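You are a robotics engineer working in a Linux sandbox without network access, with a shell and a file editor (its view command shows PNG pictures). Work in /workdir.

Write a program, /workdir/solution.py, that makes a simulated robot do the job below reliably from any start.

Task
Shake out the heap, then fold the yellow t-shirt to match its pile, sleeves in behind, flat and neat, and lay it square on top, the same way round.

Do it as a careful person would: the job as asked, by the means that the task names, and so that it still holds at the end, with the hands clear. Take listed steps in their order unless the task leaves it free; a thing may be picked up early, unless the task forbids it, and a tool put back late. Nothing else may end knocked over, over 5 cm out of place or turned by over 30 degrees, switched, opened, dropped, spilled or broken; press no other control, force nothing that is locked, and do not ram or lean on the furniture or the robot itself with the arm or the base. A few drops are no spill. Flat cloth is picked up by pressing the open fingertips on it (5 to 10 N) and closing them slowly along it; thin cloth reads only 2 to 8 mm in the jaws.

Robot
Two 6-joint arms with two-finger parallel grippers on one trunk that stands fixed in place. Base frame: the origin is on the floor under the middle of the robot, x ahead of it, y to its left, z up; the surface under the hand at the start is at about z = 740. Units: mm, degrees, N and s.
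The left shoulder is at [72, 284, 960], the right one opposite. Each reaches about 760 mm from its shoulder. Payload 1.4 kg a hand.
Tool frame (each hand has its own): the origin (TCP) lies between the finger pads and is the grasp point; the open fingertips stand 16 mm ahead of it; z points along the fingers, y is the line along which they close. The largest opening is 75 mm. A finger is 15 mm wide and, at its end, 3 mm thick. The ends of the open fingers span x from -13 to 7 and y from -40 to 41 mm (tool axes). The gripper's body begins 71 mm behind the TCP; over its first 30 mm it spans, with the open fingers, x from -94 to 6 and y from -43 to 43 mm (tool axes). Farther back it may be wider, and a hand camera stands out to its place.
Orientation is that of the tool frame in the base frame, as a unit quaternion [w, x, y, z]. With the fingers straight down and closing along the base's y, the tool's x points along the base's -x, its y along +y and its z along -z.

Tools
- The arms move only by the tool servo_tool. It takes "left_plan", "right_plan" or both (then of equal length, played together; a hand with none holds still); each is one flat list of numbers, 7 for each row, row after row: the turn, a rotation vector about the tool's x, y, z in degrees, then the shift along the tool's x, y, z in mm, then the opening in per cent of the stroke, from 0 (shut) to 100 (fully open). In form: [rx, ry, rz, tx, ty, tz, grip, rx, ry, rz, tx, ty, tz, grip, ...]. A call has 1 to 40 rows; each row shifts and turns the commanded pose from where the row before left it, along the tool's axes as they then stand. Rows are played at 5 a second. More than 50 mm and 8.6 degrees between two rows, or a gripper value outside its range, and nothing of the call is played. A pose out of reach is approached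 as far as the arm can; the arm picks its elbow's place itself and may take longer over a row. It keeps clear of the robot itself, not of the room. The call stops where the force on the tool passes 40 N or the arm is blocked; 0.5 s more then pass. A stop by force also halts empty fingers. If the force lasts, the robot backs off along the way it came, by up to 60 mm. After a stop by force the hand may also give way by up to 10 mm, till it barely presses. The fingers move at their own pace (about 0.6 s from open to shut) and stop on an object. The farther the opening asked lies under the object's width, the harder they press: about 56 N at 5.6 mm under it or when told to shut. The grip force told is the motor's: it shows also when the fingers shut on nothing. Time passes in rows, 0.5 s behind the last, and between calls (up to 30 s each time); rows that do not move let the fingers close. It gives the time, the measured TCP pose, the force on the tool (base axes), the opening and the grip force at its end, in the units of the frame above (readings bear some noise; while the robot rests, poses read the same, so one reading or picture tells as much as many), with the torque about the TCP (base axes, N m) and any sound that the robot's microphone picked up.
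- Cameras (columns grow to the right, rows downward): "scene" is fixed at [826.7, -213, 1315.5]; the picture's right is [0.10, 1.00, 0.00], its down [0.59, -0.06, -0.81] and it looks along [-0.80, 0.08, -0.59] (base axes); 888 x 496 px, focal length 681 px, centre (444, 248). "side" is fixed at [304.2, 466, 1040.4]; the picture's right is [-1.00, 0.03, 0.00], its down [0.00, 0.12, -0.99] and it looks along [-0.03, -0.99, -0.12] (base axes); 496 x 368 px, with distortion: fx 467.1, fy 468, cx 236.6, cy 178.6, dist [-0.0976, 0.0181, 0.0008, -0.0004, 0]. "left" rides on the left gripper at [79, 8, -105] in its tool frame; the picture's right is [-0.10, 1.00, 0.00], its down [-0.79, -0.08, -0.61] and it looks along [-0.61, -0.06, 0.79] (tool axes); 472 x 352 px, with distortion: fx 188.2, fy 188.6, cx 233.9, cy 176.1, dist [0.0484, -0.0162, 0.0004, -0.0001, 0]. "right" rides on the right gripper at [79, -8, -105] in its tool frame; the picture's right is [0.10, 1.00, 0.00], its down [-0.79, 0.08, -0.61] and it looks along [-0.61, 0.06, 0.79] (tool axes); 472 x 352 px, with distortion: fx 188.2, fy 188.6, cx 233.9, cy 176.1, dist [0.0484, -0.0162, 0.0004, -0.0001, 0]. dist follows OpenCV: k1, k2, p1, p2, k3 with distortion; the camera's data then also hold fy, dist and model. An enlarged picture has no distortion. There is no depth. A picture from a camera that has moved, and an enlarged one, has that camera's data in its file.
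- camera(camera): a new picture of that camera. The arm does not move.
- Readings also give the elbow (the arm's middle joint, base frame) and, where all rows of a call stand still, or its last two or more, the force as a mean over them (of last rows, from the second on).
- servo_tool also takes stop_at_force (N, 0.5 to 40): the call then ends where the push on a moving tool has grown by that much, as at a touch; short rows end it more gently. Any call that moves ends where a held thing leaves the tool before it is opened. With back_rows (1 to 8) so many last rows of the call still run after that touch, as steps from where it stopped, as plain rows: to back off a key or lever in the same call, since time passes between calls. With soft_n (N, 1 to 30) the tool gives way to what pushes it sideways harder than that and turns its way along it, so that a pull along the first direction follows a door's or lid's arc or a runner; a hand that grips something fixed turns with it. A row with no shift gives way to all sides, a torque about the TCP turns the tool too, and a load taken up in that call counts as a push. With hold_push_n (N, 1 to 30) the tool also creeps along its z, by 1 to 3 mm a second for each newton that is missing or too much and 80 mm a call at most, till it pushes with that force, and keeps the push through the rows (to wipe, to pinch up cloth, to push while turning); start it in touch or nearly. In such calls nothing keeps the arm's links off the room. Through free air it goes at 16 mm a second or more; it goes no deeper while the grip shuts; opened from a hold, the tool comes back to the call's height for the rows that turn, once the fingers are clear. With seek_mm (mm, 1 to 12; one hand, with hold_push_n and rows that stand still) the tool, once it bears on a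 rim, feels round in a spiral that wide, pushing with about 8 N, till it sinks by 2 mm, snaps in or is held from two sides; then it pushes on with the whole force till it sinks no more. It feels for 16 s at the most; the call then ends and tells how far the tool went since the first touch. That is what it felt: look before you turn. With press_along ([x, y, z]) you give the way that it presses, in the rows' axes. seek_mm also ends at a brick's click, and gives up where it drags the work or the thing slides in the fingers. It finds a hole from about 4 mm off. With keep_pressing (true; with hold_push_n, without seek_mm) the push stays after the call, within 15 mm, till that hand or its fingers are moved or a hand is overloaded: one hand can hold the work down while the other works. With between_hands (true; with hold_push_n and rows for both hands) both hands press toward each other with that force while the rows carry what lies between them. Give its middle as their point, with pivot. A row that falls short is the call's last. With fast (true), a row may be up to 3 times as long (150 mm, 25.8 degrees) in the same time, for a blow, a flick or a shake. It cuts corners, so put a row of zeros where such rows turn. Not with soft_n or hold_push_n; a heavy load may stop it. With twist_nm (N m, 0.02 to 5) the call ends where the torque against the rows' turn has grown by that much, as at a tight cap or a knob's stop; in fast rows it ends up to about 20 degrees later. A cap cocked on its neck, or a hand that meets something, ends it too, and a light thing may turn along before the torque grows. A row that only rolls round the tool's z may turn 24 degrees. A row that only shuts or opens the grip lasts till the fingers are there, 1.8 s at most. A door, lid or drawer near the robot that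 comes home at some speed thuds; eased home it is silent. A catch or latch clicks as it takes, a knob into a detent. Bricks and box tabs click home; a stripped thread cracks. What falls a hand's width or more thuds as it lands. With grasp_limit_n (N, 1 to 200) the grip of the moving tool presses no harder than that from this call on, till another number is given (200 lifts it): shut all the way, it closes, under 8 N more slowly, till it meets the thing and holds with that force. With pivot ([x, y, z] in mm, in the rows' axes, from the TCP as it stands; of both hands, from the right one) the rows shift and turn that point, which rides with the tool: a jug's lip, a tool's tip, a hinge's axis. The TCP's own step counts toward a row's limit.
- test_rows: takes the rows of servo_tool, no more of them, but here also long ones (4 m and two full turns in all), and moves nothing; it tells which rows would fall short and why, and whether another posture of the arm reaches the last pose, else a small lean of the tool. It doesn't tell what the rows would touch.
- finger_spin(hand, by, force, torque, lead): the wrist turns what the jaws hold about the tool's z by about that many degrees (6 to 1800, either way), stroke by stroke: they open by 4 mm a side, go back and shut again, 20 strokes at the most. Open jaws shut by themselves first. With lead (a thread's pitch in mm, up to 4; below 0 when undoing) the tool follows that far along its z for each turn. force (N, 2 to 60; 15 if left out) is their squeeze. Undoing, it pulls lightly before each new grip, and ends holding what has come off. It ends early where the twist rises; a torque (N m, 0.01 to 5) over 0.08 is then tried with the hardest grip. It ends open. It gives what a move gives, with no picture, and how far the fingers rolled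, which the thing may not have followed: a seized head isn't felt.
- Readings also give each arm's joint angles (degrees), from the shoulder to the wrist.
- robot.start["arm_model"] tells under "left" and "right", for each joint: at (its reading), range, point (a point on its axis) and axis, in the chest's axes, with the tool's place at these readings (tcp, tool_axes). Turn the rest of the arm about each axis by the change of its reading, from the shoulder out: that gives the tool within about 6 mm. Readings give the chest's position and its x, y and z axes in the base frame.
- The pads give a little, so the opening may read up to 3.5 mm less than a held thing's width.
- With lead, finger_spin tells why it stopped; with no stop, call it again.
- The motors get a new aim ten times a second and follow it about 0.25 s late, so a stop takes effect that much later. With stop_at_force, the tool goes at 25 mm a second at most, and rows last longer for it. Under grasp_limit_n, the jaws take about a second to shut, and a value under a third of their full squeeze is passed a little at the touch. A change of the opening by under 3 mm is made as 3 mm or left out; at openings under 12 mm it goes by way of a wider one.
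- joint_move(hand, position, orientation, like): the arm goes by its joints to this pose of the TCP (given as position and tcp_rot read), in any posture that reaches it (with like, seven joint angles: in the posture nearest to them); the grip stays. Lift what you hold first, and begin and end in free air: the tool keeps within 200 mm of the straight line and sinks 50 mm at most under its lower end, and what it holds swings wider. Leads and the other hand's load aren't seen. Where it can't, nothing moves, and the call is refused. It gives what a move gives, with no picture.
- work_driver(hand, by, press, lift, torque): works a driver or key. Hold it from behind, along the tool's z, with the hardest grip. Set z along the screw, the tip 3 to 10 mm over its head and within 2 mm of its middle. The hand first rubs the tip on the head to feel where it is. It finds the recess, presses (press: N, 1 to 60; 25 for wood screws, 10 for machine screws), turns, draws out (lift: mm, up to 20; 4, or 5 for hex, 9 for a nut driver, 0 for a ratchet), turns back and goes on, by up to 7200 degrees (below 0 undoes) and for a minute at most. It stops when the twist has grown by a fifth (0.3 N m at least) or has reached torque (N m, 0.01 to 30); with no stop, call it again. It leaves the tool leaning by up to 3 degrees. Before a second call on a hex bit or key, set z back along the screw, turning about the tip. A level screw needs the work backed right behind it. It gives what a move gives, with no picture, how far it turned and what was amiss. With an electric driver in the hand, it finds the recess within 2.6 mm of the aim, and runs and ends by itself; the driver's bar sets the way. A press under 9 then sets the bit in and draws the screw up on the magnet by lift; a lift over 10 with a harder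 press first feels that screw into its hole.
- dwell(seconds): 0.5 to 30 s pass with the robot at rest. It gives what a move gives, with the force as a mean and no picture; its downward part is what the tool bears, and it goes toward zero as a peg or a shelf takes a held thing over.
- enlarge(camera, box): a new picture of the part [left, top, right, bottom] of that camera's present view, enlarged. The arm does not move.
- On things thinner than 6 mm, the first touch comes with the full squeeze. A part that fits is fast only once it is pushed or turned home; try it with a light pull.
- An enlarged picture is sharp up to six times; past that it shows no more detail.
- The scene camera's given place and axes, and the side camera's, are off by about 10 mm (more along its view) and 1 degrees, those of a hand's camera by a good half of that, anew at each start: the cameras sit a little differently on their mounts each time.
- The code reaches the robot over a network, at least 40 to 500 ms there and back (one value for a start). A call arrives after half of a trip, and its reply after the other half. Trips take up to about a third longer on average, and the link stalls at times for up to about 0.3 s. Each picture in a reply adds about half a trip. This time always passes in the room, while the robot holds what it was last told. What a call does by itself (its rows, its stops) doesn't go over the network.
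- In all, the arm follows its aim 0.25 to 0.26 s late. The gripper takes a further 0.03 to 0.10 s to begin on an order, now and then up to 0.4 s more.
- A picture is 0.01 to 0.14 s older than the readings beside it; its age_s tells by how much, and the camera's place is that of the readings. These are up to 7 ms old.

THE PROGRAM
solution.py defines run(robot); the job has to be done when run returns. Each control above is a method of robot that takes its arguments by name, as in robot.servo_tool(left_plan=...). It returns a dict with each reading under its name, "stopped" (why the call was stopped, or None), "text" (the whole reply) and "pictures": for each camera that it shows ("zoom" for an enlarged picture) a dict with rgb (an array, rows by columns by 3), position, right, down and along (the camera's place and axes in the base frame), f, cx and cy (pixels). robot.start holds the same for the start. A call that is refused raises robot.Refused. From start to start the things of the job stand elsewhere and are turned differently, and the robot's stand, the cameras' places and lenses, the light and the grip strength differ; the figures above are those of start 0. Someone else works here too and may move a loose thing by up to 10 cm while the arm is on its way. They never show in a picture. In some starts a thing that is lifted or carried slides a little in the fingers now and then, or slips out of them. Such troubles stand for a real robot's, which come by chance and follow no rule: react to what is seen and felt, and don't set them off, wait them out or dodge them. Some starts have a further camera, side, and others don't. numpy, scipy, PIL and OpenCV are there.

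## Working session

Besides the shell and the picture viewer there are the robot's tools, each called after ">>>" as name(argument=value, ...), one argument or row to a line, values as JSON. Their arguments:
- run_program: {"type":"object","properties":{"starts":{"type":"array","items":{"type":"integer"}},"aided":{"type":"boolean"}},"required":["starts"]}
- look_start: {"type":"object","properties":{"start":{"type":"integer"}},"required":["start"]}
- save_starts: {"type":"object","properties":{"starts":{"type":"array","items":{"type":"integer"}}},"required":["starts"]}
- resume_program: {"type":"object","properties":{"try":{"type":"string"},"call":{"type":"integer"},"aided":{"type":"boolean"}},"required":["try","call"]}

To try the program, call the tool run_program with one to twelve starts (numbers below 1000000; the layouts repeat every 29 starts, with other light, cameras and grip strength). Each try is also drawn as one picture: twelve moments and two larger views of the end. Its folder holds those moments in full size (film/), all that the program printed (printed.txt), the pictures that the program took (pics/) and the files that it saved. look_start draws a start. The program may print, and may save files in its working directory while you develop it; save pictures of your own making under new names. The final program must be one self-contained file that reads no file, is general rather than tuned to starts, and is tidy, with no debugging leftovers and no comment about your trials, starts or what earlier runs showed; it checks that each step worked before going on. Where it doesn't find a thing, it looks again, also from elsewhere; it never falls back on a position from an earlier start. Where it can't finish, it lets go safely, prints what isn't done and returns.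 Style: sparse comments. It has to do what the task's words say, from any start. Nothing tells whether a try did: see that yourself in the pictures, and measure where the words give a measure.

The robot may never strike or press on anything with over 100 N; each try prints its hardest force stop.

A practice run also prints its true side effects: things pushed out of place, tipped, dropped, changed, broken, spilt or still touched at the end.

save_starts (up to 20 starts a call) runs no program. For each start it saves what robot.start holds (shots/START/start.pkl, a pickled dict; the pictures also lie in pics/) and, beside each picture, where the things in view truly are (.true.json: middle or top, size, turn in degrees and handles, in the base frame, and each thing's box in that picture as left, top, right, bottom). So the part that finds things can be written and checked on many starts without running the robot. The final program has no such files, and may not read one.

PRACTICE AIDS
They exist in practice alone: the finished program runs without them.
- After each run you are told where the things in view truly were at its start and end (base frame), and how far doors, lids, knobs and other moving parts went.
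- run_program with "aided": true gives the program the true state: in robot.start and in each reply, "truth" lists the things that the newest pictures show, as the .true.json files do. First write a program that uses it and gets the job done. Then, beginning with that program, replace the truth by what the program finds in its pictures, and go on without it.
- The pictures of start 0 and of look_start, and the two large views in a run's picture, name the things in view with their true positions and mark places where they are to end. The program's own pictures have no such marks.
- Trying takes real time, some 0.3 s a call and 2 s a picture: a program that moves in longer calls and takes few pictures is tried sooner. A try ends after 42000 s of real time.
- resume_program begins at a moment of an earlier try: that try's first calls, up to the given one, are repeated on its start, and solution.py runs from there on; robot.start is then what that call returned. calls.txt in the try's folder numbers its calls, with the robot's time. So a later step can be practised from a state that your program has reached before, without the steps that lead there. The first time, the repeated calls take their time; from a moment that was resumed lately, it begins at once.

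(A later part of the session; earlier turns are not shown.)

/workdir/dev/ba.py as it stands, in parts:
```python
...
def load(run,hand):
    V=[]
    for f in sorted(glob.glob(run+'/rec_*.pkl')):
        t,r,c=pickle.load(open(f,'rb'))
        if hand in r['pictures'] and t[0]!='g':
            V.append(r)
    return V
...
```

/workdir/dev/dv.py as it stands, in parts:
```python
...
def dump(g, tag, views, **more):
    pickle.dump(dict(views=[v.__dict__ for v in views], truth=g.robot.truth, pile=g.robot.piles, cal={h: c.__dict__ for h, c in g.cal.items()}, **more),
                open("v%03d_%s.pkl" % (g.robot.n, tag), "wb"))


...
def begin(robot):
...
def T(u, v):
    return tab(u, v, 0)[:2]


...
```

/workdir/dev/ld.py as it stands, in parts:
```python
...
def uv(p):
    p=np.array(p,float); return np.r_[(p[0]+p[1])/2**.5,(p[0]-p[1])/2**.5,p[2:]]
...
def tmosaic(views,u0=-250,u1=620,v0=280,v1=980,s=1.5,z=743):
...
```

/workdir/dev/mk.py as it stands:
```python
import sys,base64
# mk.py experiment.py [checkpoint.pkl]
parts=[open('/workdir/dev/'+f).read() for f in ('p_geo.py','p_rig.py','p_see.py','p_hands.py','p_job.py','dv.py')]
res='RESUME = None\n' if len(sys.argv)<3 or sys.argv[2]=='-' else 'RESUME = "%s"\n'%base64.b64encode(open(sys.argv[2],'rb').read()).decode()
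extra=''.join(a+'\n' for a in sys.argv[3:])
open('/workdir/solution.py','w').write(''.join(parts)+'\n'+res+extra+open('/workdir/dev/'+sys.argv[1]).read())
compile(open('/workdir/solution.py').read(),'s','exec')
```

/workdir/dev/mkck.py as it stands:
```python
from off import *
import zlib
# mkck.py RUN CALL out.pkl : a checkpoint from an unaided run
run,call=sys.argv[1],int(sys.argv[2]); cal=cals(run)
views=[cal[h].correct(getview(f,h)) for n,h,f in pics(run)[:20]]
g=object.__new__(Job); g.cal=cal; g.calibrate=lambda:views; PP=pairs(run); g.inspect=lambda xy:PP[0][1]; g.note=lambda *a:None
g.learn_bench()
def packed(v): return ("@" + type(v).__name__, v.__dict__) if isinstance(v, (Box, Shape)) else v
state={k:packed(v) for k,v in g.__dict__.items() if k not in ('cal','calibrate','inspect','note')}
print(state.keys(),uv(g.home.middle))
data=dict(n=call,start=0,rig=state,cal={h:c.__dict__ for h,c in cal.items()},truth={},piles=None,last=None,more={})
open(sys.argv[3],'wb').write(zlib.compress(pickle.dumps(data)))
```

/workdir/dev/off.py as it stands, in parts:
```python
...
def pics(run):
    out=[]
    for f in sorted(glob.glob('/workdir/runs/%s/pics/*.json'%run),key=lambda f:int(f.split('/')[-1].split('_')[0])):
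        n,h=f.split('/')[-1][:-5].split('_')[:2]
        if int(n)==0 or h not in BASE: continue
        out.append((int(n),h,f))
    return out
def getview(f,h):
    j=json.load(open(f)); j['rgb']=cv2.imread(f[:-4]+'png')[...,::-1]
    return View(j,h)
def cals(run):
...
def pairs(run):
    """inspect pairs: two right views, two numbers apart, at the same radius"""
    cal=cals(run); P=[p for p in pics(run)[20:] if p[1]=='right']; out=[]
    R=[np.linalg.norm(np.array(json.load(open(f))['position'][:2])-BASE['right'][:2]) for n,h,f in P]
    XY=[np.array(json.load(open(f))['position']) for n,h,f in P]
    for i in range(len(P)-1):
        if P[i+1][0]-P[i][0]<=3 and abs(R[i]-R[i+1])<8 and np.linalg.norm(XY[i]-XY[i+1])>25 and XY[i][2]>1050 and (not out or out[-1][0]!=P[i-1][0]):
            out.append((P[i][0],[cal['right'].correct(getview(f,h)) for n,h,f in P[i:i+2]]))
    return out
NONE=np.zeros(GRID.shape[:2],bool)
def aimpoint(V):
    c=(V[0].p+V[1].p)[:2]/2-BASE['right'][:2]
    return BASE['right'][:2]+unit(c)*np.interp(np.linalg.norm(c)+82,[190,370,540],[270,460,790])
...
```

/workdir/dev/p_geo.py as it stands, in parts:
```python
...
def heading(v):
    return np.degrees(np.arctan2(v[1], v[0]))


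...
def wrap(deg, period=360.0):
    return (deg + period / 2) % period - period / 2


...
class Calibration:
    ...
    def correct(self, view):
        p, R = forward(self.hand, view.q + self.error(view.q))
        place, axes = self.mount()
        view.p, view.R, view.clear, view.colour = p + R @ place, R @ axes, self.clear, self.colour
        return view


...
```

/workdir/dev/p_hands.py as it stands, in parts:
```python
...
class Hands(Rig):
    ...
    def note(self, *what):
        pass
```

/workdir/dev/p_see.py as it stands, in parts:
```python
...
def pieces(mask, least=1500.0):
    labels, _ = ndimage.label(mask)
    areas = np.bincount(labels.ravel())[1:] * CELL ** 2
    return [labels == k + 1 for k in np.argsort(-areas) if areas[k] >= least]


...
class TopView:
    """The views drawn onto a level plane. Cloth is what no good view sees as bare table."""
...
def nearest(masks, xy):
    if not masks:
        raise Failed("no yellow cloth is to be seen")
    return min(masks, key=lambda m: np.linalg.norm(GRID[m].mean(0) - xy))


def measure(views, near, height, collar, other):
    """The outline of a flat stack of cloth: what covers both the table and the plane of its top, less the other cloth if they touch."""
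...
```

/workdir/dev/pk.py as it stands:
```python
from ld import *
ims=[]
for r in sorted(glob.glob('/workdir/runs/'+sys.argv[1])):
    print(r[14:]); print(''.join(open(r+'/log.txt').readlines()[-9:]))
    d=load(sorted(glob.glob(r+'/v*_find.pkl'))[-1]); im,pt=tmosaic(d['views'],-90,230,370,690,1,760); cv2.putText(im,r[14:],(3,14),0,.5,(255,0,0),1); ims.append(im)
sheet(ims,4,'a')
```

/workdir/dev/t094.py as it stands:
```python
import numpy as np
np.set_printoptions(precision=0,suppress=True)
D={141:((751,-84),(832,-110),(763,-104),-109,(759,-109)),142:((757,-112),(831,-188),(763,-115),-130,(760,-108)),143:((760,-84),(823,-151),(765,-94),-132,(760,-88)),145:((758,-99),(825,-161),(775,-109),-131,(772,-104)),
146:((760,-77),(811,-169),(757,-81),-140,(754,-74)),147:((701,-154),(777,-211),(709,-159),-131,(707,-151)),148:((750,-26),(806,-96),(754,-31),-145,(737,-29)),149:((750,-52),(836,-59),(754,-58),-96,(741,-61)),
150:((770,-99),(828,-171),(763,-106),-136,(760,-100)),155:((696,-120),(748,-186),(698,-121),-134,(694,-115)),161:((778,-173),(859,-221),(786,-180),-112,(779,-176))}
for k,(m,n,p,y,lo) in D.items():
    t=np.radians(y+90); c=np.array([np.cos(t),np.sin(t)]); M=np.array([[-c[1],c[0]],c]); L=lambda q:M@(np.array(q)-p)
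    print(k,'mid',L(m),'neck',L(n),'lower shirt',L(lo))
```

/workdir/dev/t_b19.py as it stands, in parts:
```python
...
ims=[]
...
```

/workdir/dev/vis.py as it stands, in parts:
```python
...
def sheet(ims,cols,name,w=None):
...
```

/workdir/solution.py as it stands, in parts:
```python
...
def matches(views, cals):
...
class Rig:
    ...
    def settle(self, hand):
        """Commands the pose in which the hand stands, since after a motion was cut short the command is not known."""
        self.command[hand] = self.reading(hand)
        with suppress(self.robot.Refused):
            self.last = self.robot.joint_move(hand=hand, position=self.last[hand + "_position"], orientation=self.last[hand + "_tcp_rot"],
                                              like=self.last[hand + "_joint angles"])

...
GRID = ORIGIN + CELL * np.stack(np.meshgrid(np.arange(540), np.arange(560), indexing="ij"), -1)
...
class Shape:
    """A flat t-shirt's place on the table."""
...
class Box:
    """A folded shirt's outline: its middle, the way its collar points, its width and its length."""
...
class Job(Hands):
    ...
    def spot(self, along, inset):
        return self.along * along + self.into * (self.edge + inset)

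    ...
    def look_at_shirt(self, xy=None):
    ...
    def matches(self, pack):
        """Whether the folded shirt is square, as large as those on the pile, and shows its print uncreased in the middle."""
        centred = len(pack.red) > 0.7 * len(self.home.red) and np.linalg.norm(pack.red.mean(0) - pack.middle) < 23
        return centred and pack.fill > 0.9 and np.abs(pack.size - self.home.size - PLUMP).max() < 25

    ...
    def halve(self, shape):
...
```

View /workdir/v/a.jpg

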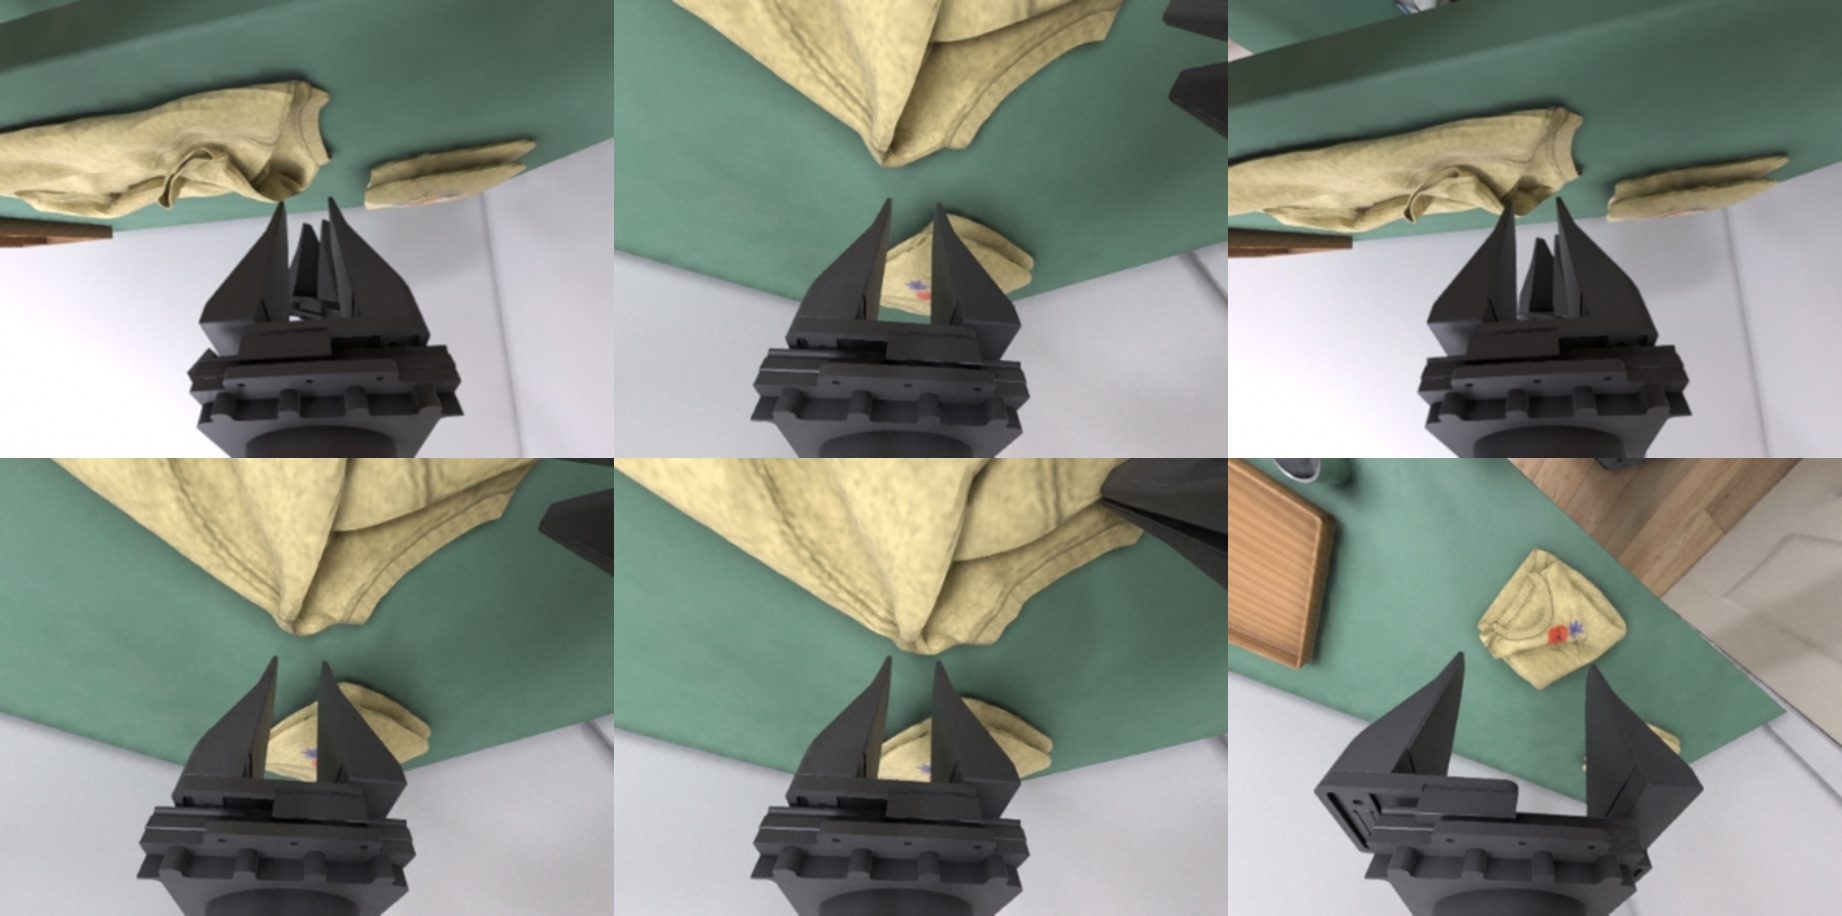

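```bash
cd /workdir/dev; cp /workdir/solution.py /tmp/solution_c21b.py; python3 mkck.py 099_start164 223 /tmp/c164.pkl; cat > e76.py <<'EOF'


def run(robot):
    g, _ = begin(robot)
    g.settle("left")
    g.pile = g.home
    g.pile.mask = g.pile.mask & (GRID @ g.along > 400)
    g.look_at_shirt(g.spot(110, 105))
    strip = Box(g.mask, T(-1, 0))
    g.note("box", strip)
    pack = g.halve(Shape(strip.middle, strip.collar))
    g.matches(pack)
EOF
python3 mk.py e76.py /tmp/c164.pkl
```

```text
dict_keys(['front', 'into', 'along', 'edge', 'margin', 'mask', 'middle', 'clutter', 'pile', 'home']) [377.7 688.6]
```

>>> resume_program(
  try="099_start164",
  call=223,
  aided=true,
)

```text
start 164: the program ran to its end; ended at 316 s after 33 calls; force stops 0; side effects: none; picture: runs/100_start164/film.png
truly, at the start (base frame, mm): yellow t-shirt middle [365.0, -349.0, 773.0], its own corners (two of the hem, then the upper outer ends) [[290.0, -295.0, 750.0], [330.0, -369.0, 741.0], [375.0, -452.0, 745.0], [397.0, -259.0, 741.0]], the middle of its top edge [453.0, -380.0, 745.0], 21% lying open; steel pot middle [163.0, -573.0, 768.0], turned 135.0 degrees; brass sieve middle [100.0, -614.0, 764.0], turned 135.0 degrees
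truly, at the end (base frame, mm): yellow t-shirt middle [422.0, -333.0, 755.0], its own corners (two of the hem, then the upper outer ends) [[386.0, -391.0, 749.0], [359.0, -359.0, 746.0], [369.0, -340.0, 749.0], [448.0, -319.0, 745.0]], the middle of its top edge [361.0, -398.0, 754.0], 28% lying open; door middle [440.0, 440.0, 999.0], turned to 0.0 degrees (shut 0.0, open 100.0); door lever middle [644.0, 236.0, 1021.0], turned to -0.0 degrees (shut 0.0, open 40.0); steel pot middle [163.0, -573.0, 768.0], turned 135.0 degrees
truly, parts that move: door turns from 0 (shut) to 100 (open) degrees: 0 at the start, 0 to 0 on the way, 0 at the end; door lever turns from 0 (shut) to 40 (open) degrees: -0 at the start, -0 to -0 on the way, -0 at the end
```

```bash
cd /workdir/dev; cat /workdir/runs/100_start164/log.txt; python3 pk.py '100_*' >/dev/null
```

```text
== shirt #231 t=284 real 838 top 787.0 open 0.5
    box [ 75. 523.] theta 178 [170. 385.] fill 0.97
    aim left [-1. -1.] 0.97 [2. 5. 3.]
    aim right [-1.  1.] 0.96 [1. 1. 1.]
pressed  #235 t=289.9 l uv [248. 464. 754.] err [ 3. 19. 33.] F [-0. -0.  4.] open 26.0 st [48. -4.  4.]
pressed  #235 t=289.9 r uv [252. 578. 748.] err [ 8.  5. 23.] F [1. 0. 8.] open 53.8 st [14. -7. 12.]
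closed   #236 t=291.6 l uv [237. 466. 754.] err [ 2. 23. 37.] F [-0.  2.  2.] open 1.3 st [48. -4.  4.]
closed   #236 t=291.6 r uv [233. 602. 748.] err [13. 11. 26.] F [ 0. -1.  8.] open 4.4 st [14. -7. 12.]
pinched  #237 t=292.9 l uv [236. 459. 757.] err [ 3.  2. -1.] F [ 0. -1.  0.] open 0.0 st [48. -4.  4.]
pinched  #237 t=292.9 r uv [230. 595. 758.] err [-2.  1.  1.] F [-1. -2.  0.] open 2.6 st [14. -7. 12.]
    aim left [-3. 14.] 0.96 [ -4.   0. -12.]
pressed  #240 t=296.5 l uv [240. 481. 754.] err [-4. 19. 35.] F [-0.  0.  4.] open 26.0 st [48. -4.  3.]
closed   #241 t=297.9 l uv [233. 483. 754.] err [-0. 24. 38.] F [0. 2. 4.] open 3.1 st [48. -4.  3.]
pinched  #242 t=298.7 l uv [233. 474. 758.] err [1. 0. 0.] F [-0. -1.  0.] open 2.6 st [48. -4.  3.]
    half 382.93 [444. 604.] [451. 606.] [100.  -3.] (32, 466) (40, 600)
halved   #243 t=303.4 l uv [  1. 473. 772.] err [ 3.  5. 13.] F [-0.  1.  1.] open 2.1 st [56.  8.  0.]
halved   #243 t=303.4 r uv [ 13. 612. 765.] err [ 2. -2.  5.] F [ 1. -0.  2.] open 2.6 st [32. 16. -0.]
== shirt #252 t=313 real 964 top 787.0 open 0.28
== find #256 t=316 real 966 top 787.0 open 0.28 (392, 692, 81) (400, 685, 83)
    box [ 57. 536.] theta 180 [184. 191.] fill 0.96
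    pack 0.96 [5. 2.] 198 [ 5. -4.]
```

View /workdir/v/a.jpg

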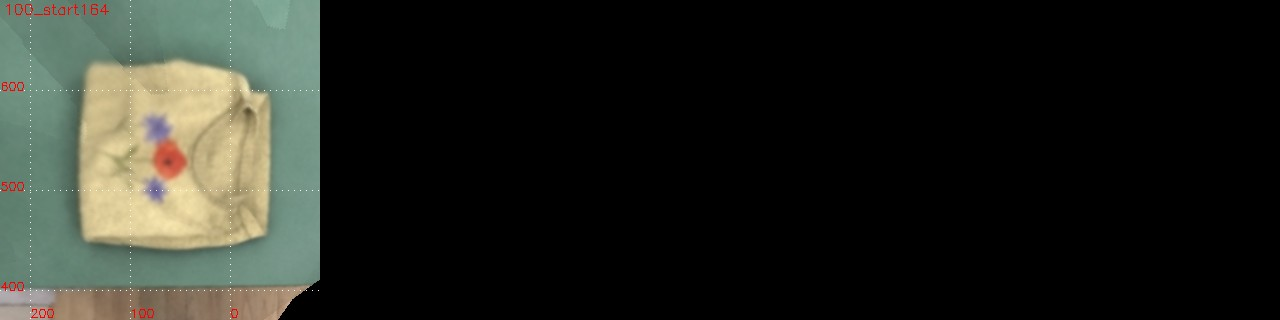

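```bash
cd /workdir/dev; cat packs.py; cat lat.py; cat edges.py; cat offall.py; cat judge.py
```

```text
from off import *
ims=[]
for r in sorted(glob.glob('/workdir/runs/%s'%sys.argv[1]),key=lambda d:int(d.split('start')[1])):
    run=r.split('/')[-1]; PP=pairs(run); home=measure(PP[0][1],aimpoint(PP[0][1]),40,None,NONE); prev=-99; L=[]
    for n,V in PP:
        a=aimpoint(V)
        if uv(a)[0]<170 and n>prev+70:
            prev=n
            try: b=measure(V,a,22,T(-1,0),NONE)
            except Failed: continue
            L.append((n,V,b))
    for k,(n,V,b) in enumerate(L):
        if len(L)==1 and len(sys.argv)>2 and run[9:] not in sys.argv[2:]: continue
        print(run,n,'rejected' if k<len(L)-1 else 'kept','%.3f'%b.fill,b.size-home.size-PLUMP,len(b.red),len(home.red),(b.red.mean(0)-b.middle)@np.array([b.across,b.collar]).T)
        c=uv(b.middle); im,pt=tmosaic(V,int(c[0]-130),int(c[0]+130),int(c[1]-130),int(c[1]+130),1,764)
        cv2.putText(im,'%s %d %s'%(run[9:],n,'rejected' if k<len(L)-1 else ''),(3,14),0,.5,(255,0,0),1); ims.append(im[:259,:259])
sheet(ims,6,'a')
from off import *
import io,contextlib
TR={}
for f in ('t090.py','t094.py','t099.py'):
    ns={}
    with contextlib.redirect_stdout(io.StringIO()): exec(open(f).read(),ns)
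    TR.update(ns['D'])
np.set_printoptions(precision=2,suppress=True,linewidth=200)
def one(r):
    run=r.split('/')[-1]; PP=pairs(run); last=[n for n,h,f in pics(run) if h=='left'][-1]
    k=next((i for i,(n,V) in enumerate(PP) if n>last),len(PP)-1); s=int(run[9:])
    def M(i,z,c):
        b=measure(PP[i][1],aimpoint(PP[i][1]),z,c,NONE); t=TopView(PP[i][1],.8*z); b.blue=GRID[t.blue&b.mask]; return b
    j=k-1
    while uv(aimpoint(PP[j][1]))[0]<170: j-=1
    home,pile,pack=M(0,40,None),M(j,40,T(-1,0)),M(j+1,22,T(-1,0))
    out=[s,s%29,len(pack.red)/len(home.red),len(pack.blue)/len(home.blue),len(pack.blue)/max(1,len(pack.red)),pack.turn_to(pile),pack.size[0],(pile.middle-pack.middle)@pile.across,(pack.red.mean(0)-pack.middle)@pack.across,(GRID[pack.mask].mean(0)-pack.middle)@pack.across,uv(pile.middle)[1]]
    if s in TR:
        m,n,p,y,lo=TR[s]; t=np.radians(y+90); c=np.array([np.cos(t),np.sin(t)]); A=np.array([[-c[1],c[0]],c]); out+=[*A@(np.array(m)-p),*A@(np.array(n)-p)]
    else: out+=[np.nan]*4
    return out
from multiprocessing import Pool
D=np.array(Pool(2).map(one,sorted(glob.glob('/workdir/runs/08[69]_start1??')+glob.glob('/workdir/runs/09[049]_start1??'))))
np.save('/tmp/lat.npy',D)
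print('blue',[(int(d[0]),round(float(d[3]),2),round(float(d[2]),2)) for d in D[np.argsort(D[:,3])][:16]],np.median(D[:,3]))
E=D[~np.isnan(D[:,-1])]
for d in E[np.argsort(E[:,11])]: print(*['%5.0f'%x for x in d[[0,1,5,6,7,8,9,10,11,12,13,14]]])
print(np.corrcoef(E[:,5:].T)[-4:])
from off import *
ims=[]
for r in sorted(glob.glob('/workdir/runs/%s'%sys.argv[1]),key=lambda d:int(d.split('start')[1])):
    run=r.split('/')[-1]; PP=pairs(run); last=[n for n,h,f in pics(run) if h=='left'][-1]
    k=next((i for i,(n,V) in enumerate(PP) if n>last),len(PP)-1)
    p=measure(PP[k-2][1],aimpoint(PP[k-2][1]),40,toward(-135),NONE)
    m=nearest(pieces(TopView(PP[k][1],55).cloth,12000),p.middle)&grown(nearest(pieces(TopView(PP[k][1],40).cloth,12000),p.middle),3)
    q=(GRID[m]-p.middle)@np.array([p.across,p.collar]).T; lo,hi=np.percentile(q,[0.3,99.7],axis=0)
    print(run,'edges out (near, far, fold, collar)',np.round([-lo[0]-90,hi[0]-90,-lo[1]-99.5,hi[1]-99.5]))
    im=cv2.imread(sorted(glob.glob(r+'/film/*'))[-1])[...,::-1]
    hsv=cv2.cvtColor(im,cv2.COLOR_RGB2HSV); y=((hsv[...,0]>17)&(hsv[...,0]<35)&(hsv[...,1]>70)&(hsv[...,2]>90)).astype(np.uint8)
    n,lab,st,c=cv2.connectedComponentsWithStats(y); c=c[1+st[1:,4].argmax()]
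    im=cv2.resize(cv2.getRectSubPix(np.ascontiguousarray(im),(190,140),tuple(c)),None,fx=2,fy=2,interpolation=cv2.INTER_CUBIC)
    cv2.putText(im,run[9:],(3,14),0,.5,(255,0,0),1); ims.append(im)
sheet(ims,4,'a')
from off import *
# offall.py batch which...: which = pack, stack, end
ims=[]
for r in sorted(glob.glob('/workdir/runs/%s'%sys.argv[1]),key=lambda d:int(d.split('start')[1])):
    run=r.split('/')[-1]; PP=pairs(run); last=[n for n,h,f in pics(run) if h=='left'][-1]
    k=next((i for i,(n,V) in enumerate(PP) if n>last),len(PP)-1); txt=run
    for w in sys.argv[2:]:
        (n,V),z={'home':(PP[0],40),'pile':(PP[k-2],40),'pack':(PP[k-1],30),'stack':(PP[k],86),'end':(PP[-1],86)}[w]
        a=aimpoint(V); b=None
        try:
            b=measure(V,a,z,None,NONE); a=b.middle; txt+=' | %s %s %.0f %s %.2f'%(w,uv(b.middle).round(),(45-heading(b.collar))%360,b.size.round(),b.fill)
        except Failed as e: txt+=' | ?'
        if w in('home','pile'): continue
        c=uv(a); im,pt=tmosaic(V,int(c[0]-130),int(c[0]+130),int(c[1]-130),int(c[1]+130),1,740+z*.8)
        if b: cv2.polylines(im,[np.array([pt(b.place(i*b.size[0]/2,j*b.size[1]/2)) for i,j in((1,1),(1,-1),(-1,-1),(-1,1))])],True,(255,0,0))
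        cv2.putText(im,'%s %s'%(run[9:],w),(3,14),0,.5,(255,0,0),1); ims.append(im[:259,:259])
    print(txt,'pushes back',len(PP)-1-k)
sheet(ims,6,'a')
import sys,glob,pickle,numpy as np
np.set_printoptions(precision=0,suppress=True,linewidth=200)
for g in sys.argv[1:]:
  for r in sorted(glob.glob('/workdir/runs/'+g),key=lambda d:int(d.split('start')[1])):
    fs=sorted(glob.glob(r+'/v*.pkl'),key=lambda f:int(f.split('/v')[-1].split('_')[0]))
    if not fs: continue
    d=pickle.load(open(fs[-1],'rb')); t,p=d['truth']['yellow t-shirt'],d['pile']
    if t['centre'][2]<785: print(r[14:],'not stacked'); continue
    a=np.radians(p['yaw']+90); k=np.array([np.cos(a),np.sin(a)]); M=np.array([[-k[1],k[0]],k])
    loc=lambda q:(np.array(q)[...,:2]-p['centre'][:2])@M.T
    C=loc(t['corners']); C=C[np.argsort(np.arctan2(C[:,1],C[:,0]))]
    lo,hi=C.min(0),C.max(0)
    print(r[14:].ljust(12),'size',hi-lo-[180,199],'edges out',np.r_[-lo[0]-90,hi[0]-90,-lo[1]-99.5,hi[1]-99.5],'corners in',(np.abs(C)-[90,99.5]).ravel(),'mid',loc(t['centre']),'neck',loc(t['neck']),t['neck'][2]-781,'top',t['top_z']-781,t['lies_open'])
```

```bash
cd /workdir/dev; cat > bites.py <<'EOF'
from off import *
from multiprocessing import Pool
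def one(r):
    run=r.split('/')[-1]; PP=pairs(run); P=pics(run)[20:]
    def M(V,z,c):
        b=measure(V,aimpoint(V),z,c,NONE); t=TopView(V,.8*z); b.blue=GRID[t.blue&b.mask]; return b
    home=M(PP[0][1],40,None); prev=-99; out=[]
    Z={n:json.load(open(f))['position'][2] for n,h,f in P}
    for n,V in PP:
        if uv(aimpoint(V))[0]<170 and n>prev+70:
            prev=n
            try: b=M(V,22,T(-1,0))
            except Failed: continue
            before=[p for p in P if p[0]<n]
            while Z[before[-1][0]]>1050: before.pop()
            s=''
            while Z[before[-1][0]]<1050: s=before.pop()[1][0]+s
            c=uv(b.middle); im,pt=tmosaic(V,int(c[0]-115),int(c[0]+115),int(c[1]-115),int(c[1]+115),1.2,764)
            cv2.putText(im,'%s %s'%(run[9:],s),(3,12),0,.45,(255,0,0),1)
            out.append((run,n,s,len(b.red)/len(home.red),len(b.blue)/len(home.blue),b.fill,*b.size,*(b.size-home.size),im[:190,:190]))
    return out
D=sum(Pool(2).map(one,sorted(glob.glob('/workdir/runs/08[69]_start1??')+glob.glob('/workdir/runs/09[049]_start1??'))),[])
pickle.dump(D,open('/tmp/bites.pkl','wb'))
D.sort(key=lambda d:(d[2].count('r'),d[2].count('l'),-d[4]))
for d in D: print(d[0],d[1],d[2].ljust(6),'%.2f %.2f %.2f  %.0f %.0f  %.0f %.0f'%d[3:10])
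sheet([d[-1] for d in D],10,'a')
EOF
time python3 bites.py
```

```text
multiprocessing.pool.RemoteTraceback: 
"""
Traceback (most recent call last):
  File "/workdir/dev/bites.py", line 15, in one
    while Z[before[-1][0]]>1050: before.pop()
            ~~~~~~^^^^
IndexError: list index out of range
"""

The above exception was the direct cause of the following exception:

Traceback (most recent call last):
  File "/workdir/dev/bites.py", line 22, in <module>
    D=sum(Pool(2).map(one,sorted(glob.glob('/workdir/runs/08[69]_start1??')+glob.glob('/workdir/runs/09[049]_start1??'))),[])
          ~~~~~~~~~~~^^^^^^^^^^^^^^^^^^^^^^^^^^^^^^^^^^^^^^^^^^^^^^^^^^^^^^^^^^^^^^^^^^^^^^^^^^^^^^^^^^^^^^^^^^^^^^^^^^^^
IndexError: list index out of range

real	0m21.918s
user	0m38.930s
sys	0m2.648s
```

View /workdir/v/a.jpg

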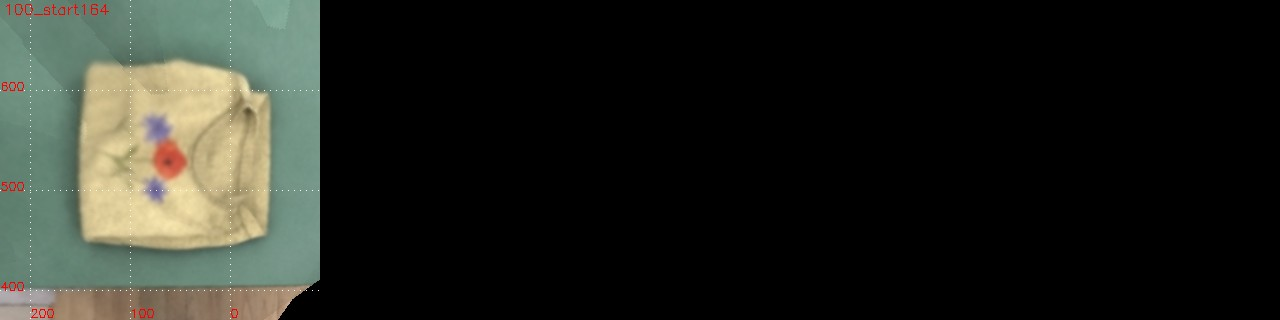

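```bash
cd /workdir/dev; sed -i 's/prev=-99; out/prev=60; out/; s/while Z\[before/while before and Z[before/' bites.py; time python3 bites.py
```

```text
086_start110 221 r      0.00 0.00 0.81  286 359  124 166
089_start115 179 r      0.00 0.00 0.84  286 356  123 160
089_start116 222 r      0.00 0.00 0.84  288 354  121 156
090_start124 167 r      0.00 0.00 0.85  285 143  123 -48
094_start144 166 r      0.00 0.00 0.81  292 365  127 171
094_start146 180 r      0.00 0.00 0.85  280 358  117 165
099_start154 204 r      0.00 0.00 0.83  281 358  128 173
099_start159 201 r      0.00 0.00 0.84  279 363  115 168
086_start103 257 lr     1.48 2.52 0.94  188 188  33 -10
094_start150 663 lr     1.56 2.41 0.86  199 328  36 133
090_start132 296 lr     1.28 1.96 0.94  178 189  16 -4
094_start161 264 lr     1.23 1.81 0.94  194 186  31 -7
090_start140 222 lr     1.32 1.75 0.94  170 195  5 1
099_start154 321 lr     1.15 1.72 0.91  193 192  40 7
086_start101 703 lr     1.16 1.71 0.93  190 185  33 -9
086_start110 308 lr     1.27 1.68 0.95  195 191  32 -2
094_start149 231 lr     1.45 1.61 0.96  168 185  6 -9
094_start145 482 lr     1.27 1.60 0.91  182 192  18 -3
094_start142 340 lr     1.30 1.51 0.92  187 189  24 -4
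090_start123 629 lr     1.25 1.48 0.93  189 184  25 -6
090_start124 277 lr     0.95 1.48 0.94  196 184  34 -8
089_start119 235 lr     1.19 1.47 0.94  182 191  19 -2
089_start115 284 lr     1.28 1.46 0.93  172 193  9 -3
090_start129 217 lr     1.21 1.45 0.94  182 195  18 1
094_start155 275 lr     0.89 1.44 0.90  172 197  10 2
099_start159 317 lr     1.37 1.43 0.96  181 184  17 -10
090_start120 220 lr     1.07 1.39 0.94  189 188  25 -6
094_start145 260 lr     1.25 1.37 0.92  204 192  40 -3
086_start101 263 lr     1.01 1.36 0.92  192 187  36 -7
089_start117 233 lr     1.51 1.33 0.91  191 190  28 -4
086_start102 252 lr     1.23 1.32 0.90  205 191  38 -6
086_start108 273 lr     1.39 1.32 0.96  175 196  11 3
089_start116 318 lr     1.06 1.30 0.92  198 187  31 -11
099_start153 269 lr     1.22 1.29 0.95  159 177  -1 -14
094_start141 263 lr     0.50 1.28 0.92  193 200  26 5
099_start151 376 lr     1.28 1.27 0.91  181 192  13 -5
099_start166 259 lr     1.32 1.26 0.91  191 184  27 -9
099_start153 348 lr     1.20 1.26 0.95  160 177  -0 -14
094_start147 247 lr     1.22 1.26 0.92  166 184  5 -11
099_start166 351 lr     1.47 1.24 0.94  201 214  37 22
086_start111 225 lr     1.38 1.24 0.94  180 195  17 2
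094_start148 222 lr     1.21 1.23 0.95  185 179  22 -15
090_start136 232 lr     0.98 1.23 0.92  198 185  36 -8
090_start122 291 lr     1.10 1.22 0.94  193 186  26 -11
099_start157 234 lr     1.20 1.20 0.92  191 185  31 -7
094_start150 1473 lr     0.20 1.16 0.92  172 191  10 -5
086_start104 231 lr     1.36 1.15 0.92  199 191  39 5
099_start165 219 lr     1.32 1.15 0.93  186 190  23 -3
094_start144 566 lr     1.18 1.14 0.91  189 189  24 -6
090_start127 266 lr     0.99 1.14 0.94  209 186  35 -15
094_start144 490 lr     1.18 1.13 0.91  189 188  24 -6
089_start114 272 lr     1.25 1.12 0.95  190 195  25 -1
099_start165 300 lr     1.32 1.12 0.93  186 190  24 -3
094_start150 1398 lr     0.19 1.10 0.92  172 191  9 -5
086_start106 282 lr     0.94 1.09 0.93  176 195  11 -0
089_start121 242 lr     1.30 1.07 0.90  162 204  2 10
099_start156 354 lr     1.18 1.01 0.91  188 191  20 -6
086_start105 246 lr     0.77 0.99 0.92  195 185  35 -4
089_start112 314 lr     1.38 0.95 0.92  186 188  19 -8
086_start107 374 lr     0.84 0.95 0.94  176 191  15 -1
086_start107 448 lr     0.84 0.92 0.94  176 191  15 -1
094_start150 243 lr     0.00 0.91 0.95  168 185  5 -10
090_start138 279 lr     1.11 0.85 0.93  192 185  26 -10
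099_start158 244 lr     1.33 0.83 0.93  196 186  34 -6
090_start128 231 lr     0.97 0.82 0.94  189 184  27 -8
089_start137 269 lr     1.29 0.64 0.94  187 192  25 0
089_start135 519 lr     1.26 0.60 0.95  173 192  9 -1
089_start113 758 lr     1.33 0.54 0.91  195 190  32 -3
089_start126 273 lr     0.81 0.38 0.91  186 190  24 -3
090_start125 282 lrl    1.19 1.71 0.91  185 197  23 9
089_start118 245 lrl    1.12 1.10 0.93  185 187  28 -8
086_start109 288 lrl    1.16 1.08 0.94  184 186  17 -11
090_start123 330 lrl    1.31 0.94 0.89  182 192  18 3
086_start100 241 lrr    1.53 1.56 0.93  185 188  21 -7
094_start146 296 lrr    1.32 1.45 0.94  166 194  4 1
086_start102 525 lrr    1.05 1.44 0.95  178 188  11 -9
099_start152 418 lrr    1.28 1.39 0.94  170 193  7 5
099_start179 248 lrr    1.36 0.55 0.92  190 183  28 -10
094_start143 268 lrr    1.18 0.51 0.93  189 189  25 -9
099_start164 292 lrlrr  1.07 0.53 0.92  192 192  26 -0
real	0m21.234s
user	0m37.692s
sys	0m2.663s
```

View /workdir/v/a.jpg

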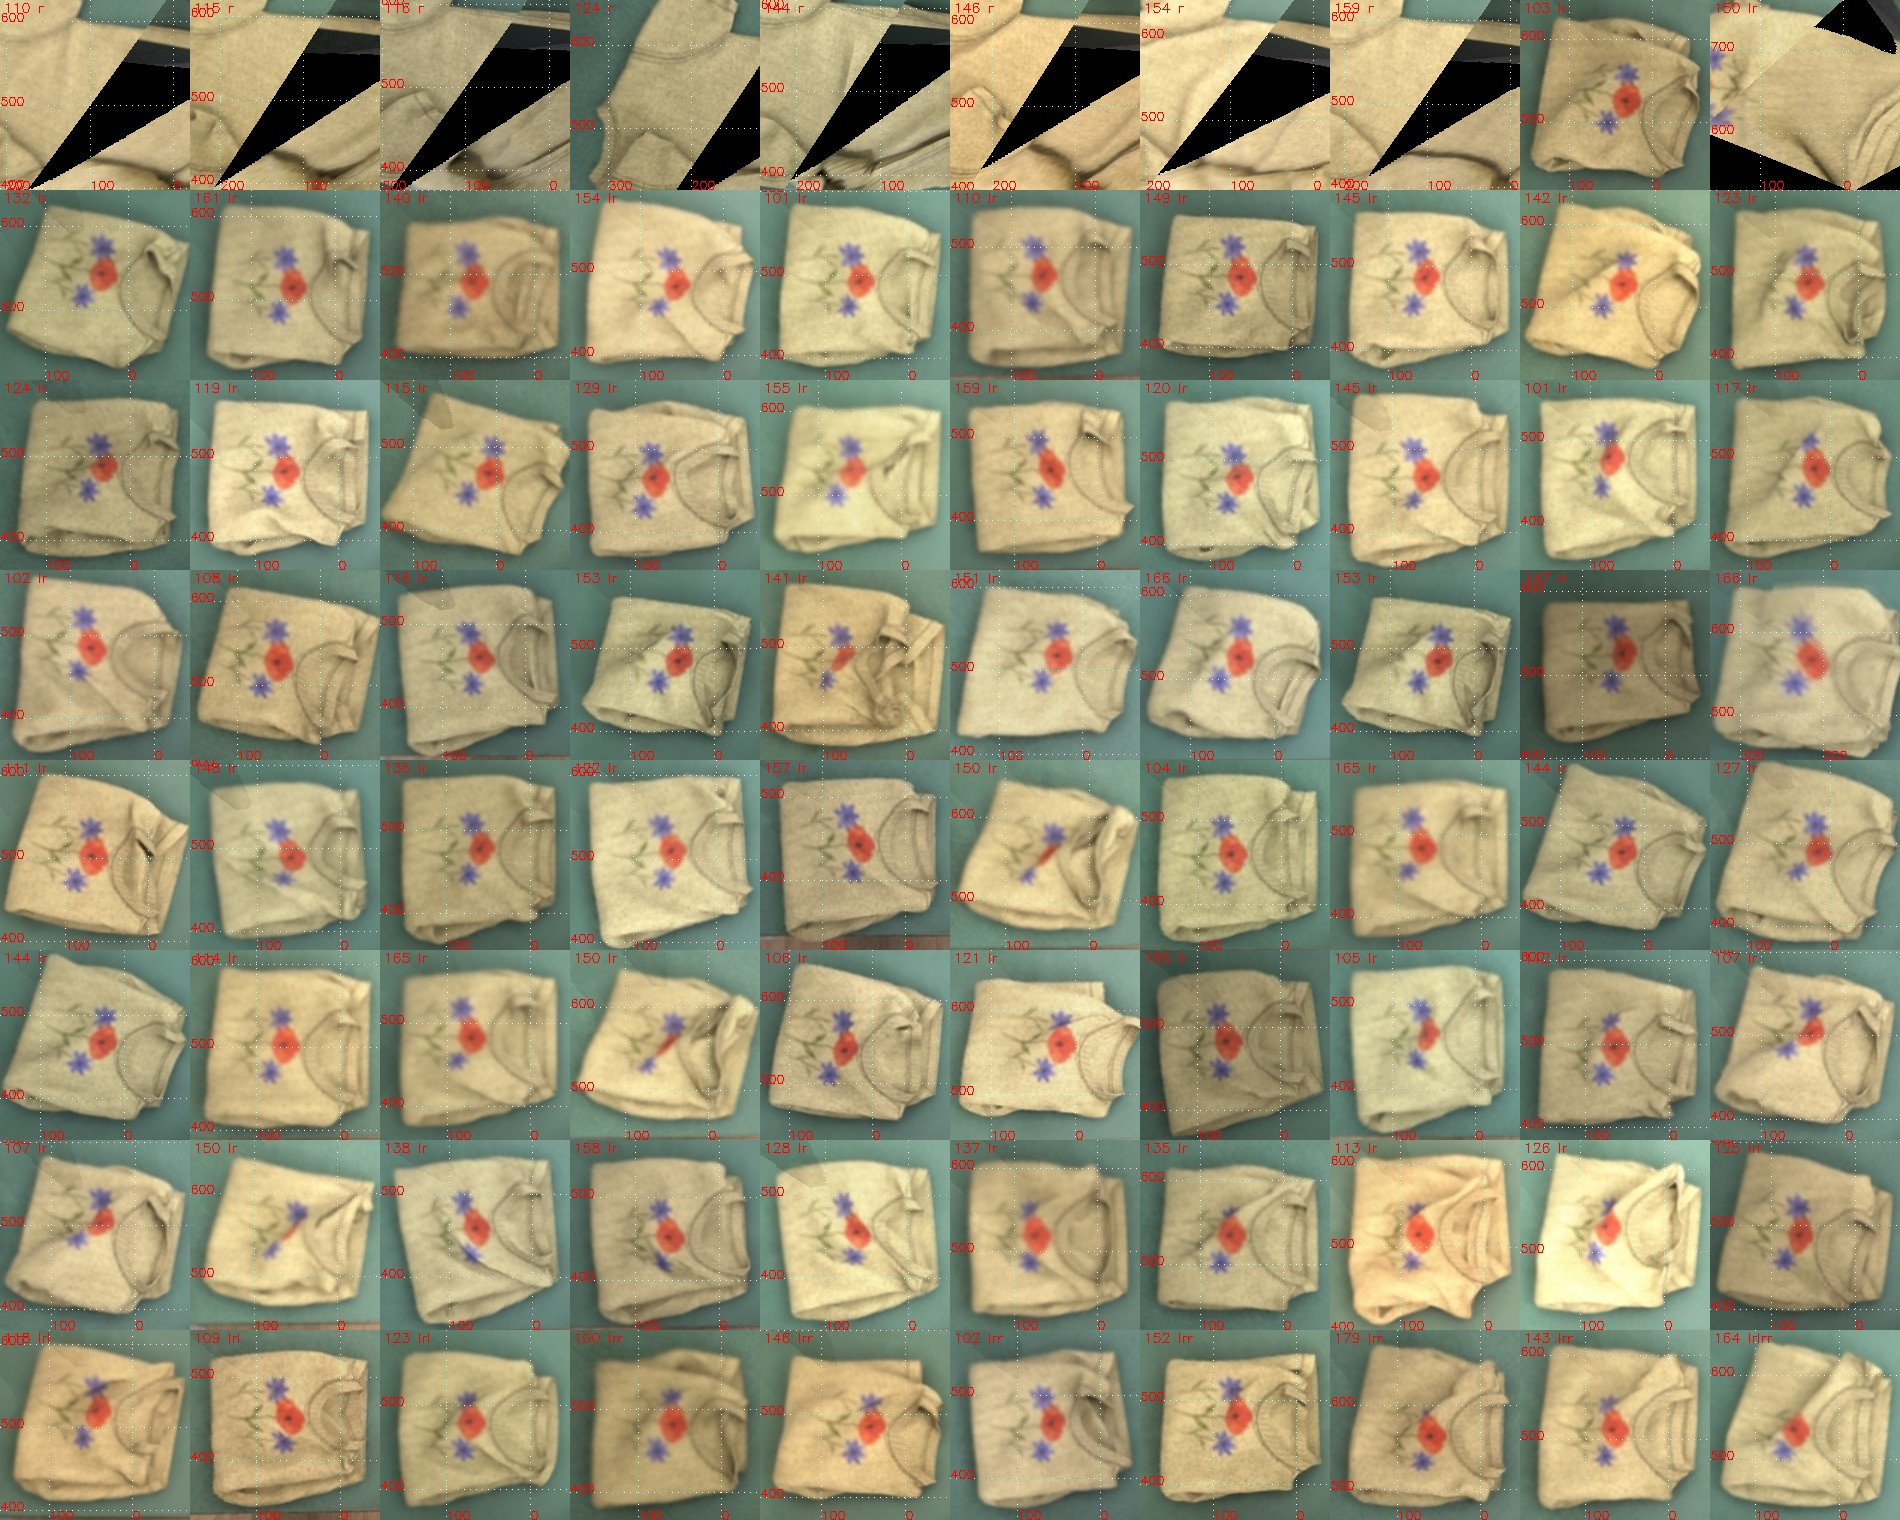

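```bash
cd /workdir/dev; cat > bites2.py <<'EOF'
from off import *
D=[d for d in pickle.load(open('/tmp/bites.pkl','rb')) if d[2]!='r' and d[7]<230]; out=[]; seen=set()
for d in D:
    run,n=d[:2]; P=pics(run)[20:]; cal=cals(run)
    Z={n:json.load(open(f))['position'][2] for n,h,f in P}
    before=[p for p in P if p[0]<n]
    while Z[before[-1][0]]>1050: before.pop()
    aims=[]
    while Z[before[-1][0]]<1050: aims.insert(0,before.pop())
    if (run,aims[0][0]) in seen: continue
    seen.add((run,aims[0][0]))
    V=[cal[h].correct(getview(f,h)) for _,h,f in before[-3:]]
    m=nearest(pieces(TopView(V,4).cloth,9000),T(80,500)); b=Box(m,T(1,0)); ang={}
    for _,h,f in aims:
        j=json.load(open(f)); R=np.array([j['right'],j['down'],j['along']]).T; s=1 if h=='right' else -1
        y=R@[1,.08*s,.06*s]; ang[h]=wrap(heading(y[:2])-heading(b.collar),180)
    out.append((ang['right'],ang['left'],uv(b.middle)[1],int(run[9:]),int(run[9:])%29,d[2],d[4],d[3],d[5],d[-1]))
out.sort(key=lambda o:o[0]); ims=[]
for o in out:
    print('%4.0f %4.0f v %.0f  %d L%-2d %-6s blue %.2f red %.2f fill %.2f'%o[:9]); im=o[-1].copy(); cv2.putText(im,'%.0f'%o[0],(150,12),0,.45,(255,255,0),1); ims.append(im)
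sheet(ims,10,'a')
EOF
time python3 bites2.py
```

```text
 -53   -3 v 507  108 L21 lr     blue 1.32 red 1.39 fill 0.96
 -53   -2 v 507  166 L21 lr     blue 1.26 red 1.32 fill 0.91
 -52    6 v 503  142 L26 lr     blue 1.51 red 1.30 fill 0.92
 -51   -1 v 454  117 L1  lr     blue 1.33 red 1.51 fill 0.91
 -50   -1 v 501  147 L2  lr     blue 1.26 red 1.22 fill 0.92
 -49    1 v 469  124 L8  lr     blue 1.48 red 0.95 fill 0.94
 -48   -1 v 458  101 L14 lr     blue 1.71 red 1.16 fill 0.93
 -47    2 v 459  107 L20 lr     blue 0.95 red 0.84 fill 0.94
 -47   -2 v 474  148 L3  lr     blue 1.23 red 1.21 fill 0.95
 -47    0 v 461  149 L4  lr     blue 1.61 red 1.45 fill 0.96
 -46   -0 v 461  120 L4  lr     blue 1.39 red 1.07 fill 0.94
 -46    1 v 462  153 L8  lr     blue 1.29 red 1.22 fill 0.95
 -46    2 v 503  132 L16 lr     blue 1.96 red 1.28 fill 0.94
 -46    3 v 502  103 L16 lr     blue 2.52 red 1.48 fill 0.94
 -45    3 v 478  111 L24 lr     blue 1.24 red 1.38 fill 0.94
 -45    2 v 467  140 L24 lr     blue 1.75 red 1.32 fill 0.94
 -45    3 v 460  123 L7  lr     blue 1.48 red 1.25 fill 0.93
 -45    3 v 476  112 L25 lr     blue 0.95 red 1.38 fill 0.92
 -45    3 v 448  127 L11 lr     blue 1.14 red 0.99 fill 0.94
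 -44    3 v 476  141 L25 lr     blue 1.28 red 0.50 fill 0.92
 -44    0 v 451  144 L28 lr     blue 1.13 red 1.18 fill 0.91
 -44    3 v 460  146 L1  lrr    blue 1.45 red 1.32 fill 0.94
 -44   -1 v 444  115 L28 lr     blue 1.46 red 1.28 fill 0.93
 -43   -1 v 475  125 L9  lrl    blue 1.71 red 1.19 fill 0.91
 -43    4 v 461  123 L7  lrl    blue 0.94 red 1.31 fill 0.89
 -43   -0 v 487  114 L27 lr     blue 1.12 red 1.25 fill 0.95
 -41    3 v 485  151 L6  lr     blue 1.27 red 1.28 fill 0.91
 -40   -0 v 461  136 L20 lr     blue 1.23 red 0.98 fill 0.92
 -40   -1 v 446  101 L14 lr     blue 1.36 red 1.01 fill 0.92
 -40    8 v 461  165 L20 lr     blue 1.15 red 1.32 fill 0.93
 -40   -1 v 496  161 L16 lr     blue 1.81 red 1.23 fill 0.94
 -40    1 v 455  145 L0  lr     blue 1.60 red 1.27 fill 0.91
 -40   -0 v 463  119 L3  lr     blue 1.47 red 1.19 fill 0.94
 -37   -0 v 453  100 L13 lrr    blue 1.56 red 1.53 fill 0.93
 -37   -0 v 451  129 L13 lr     blue 1.45 red 1.21 fill 0.94
 -37   -0 v 447  138 L22 lr     blue 0.85 red 1.11 fill 0.93
 -37    3 v 444  156 L11 lr     blue 1.01 red 1.18 fill 0.91
 -37    0 v 446  158 L13 lr     blue 0.83 red 1.33 fill 0.93
 -36    4 v 448  152 L7  lrr    blue 1.39 red 1.28 fill 0.94
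 -36   -1 v 467  154 L9  lr     blue 1.72 red 1.15 fill 0.91
 -35   -0 v 451  145 L0  lr     blue 1.37 red 1.25 fill 0.92
 -34   -1 v 517  106 L19 lr     blue 1.09 red 0.94 fill 0.93
 -33    3 v 483  122 L6  lr     blue 1.22 red 1.10 fill 0.94
 -33   -0 v 445  159 L14 lr     blue 1.43 red 1.37 fill 0.96
 -32    1 v 443  116 L0  lr     blue 1.30 red 1.06 fill 0.92
 -31   -1 v 449  102 L15 lrr    blue 1.44 red 1.05 fill 0.95
 -31   -1 v 455  102 L15 lr     blue 1.32 red 1.23 fill 0.90
 -31   -2 v 438  109 L22 lrl    blue 1.08 red 1.16 fill 0.94
 -30    2 v 450  105 L18 lr     blue 0.99 red 0.77 fill 0.92
 -28    1 v 450  104 L17 lr     blue 1.15 red 1.36 fill 0.92
 -28   -2 v 451  110 L23 lr     blue 1.68 red 1.27 fill 0.95
 -27   -1 v 511  135 L19 lr     blue 0.60 red 1.26 fill 0.95
 -26   -2 v 439  128 L12 lr     blue 0.82 red 0.97 fill 0.94
 -19   -1 v 434  157 L12 lr     blue 1.20 red 1.20 fill 0.92
 -15   -1 v 521  166 L21 lr     blue 1.24 red 1.47 fill 0.94
  36   -4 v 510  126 L10 lr     blue 0.38 red 0.81 fill 0.91
  37   -9 v 518  137 L21 lr     blue 0.64 red 1.29 fill 0.94
  40   -7 v 495  143 L27 lrr    blue 0.51 red 1.18 fill 0.93
  40   -9 v 522  164 L19 lrlrr  blue 0.53 red 1.07 fill 0.92
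  44   -3 v 497  113 L26 lr     blue 0.54 red 1.33 fill 0.91
  45   -3 v 508  155 L10 lr     blue 1.44 red 0.89 fill 0.90
  46   -9 v 499  118 L2  lrl    blue 1.10 red 1.12 fill 0.93
  48   -7 v 558  179 L5  lrr    blue 0.55 red 1.36 fill 0.92
  49  -14 v 547  150 L5  lr     blue 0.91 red 0.00 fill 0.95
  55   -7 v 545  150 L5  lr     blue 1.10 red 0.19 fill 0.92
  55   -7 v 540  121 L5  lr     blue 1.07 red 1.30 fill 0.90
real	0m8.461s
user	0m7.829s
sys	0m0.966s
```

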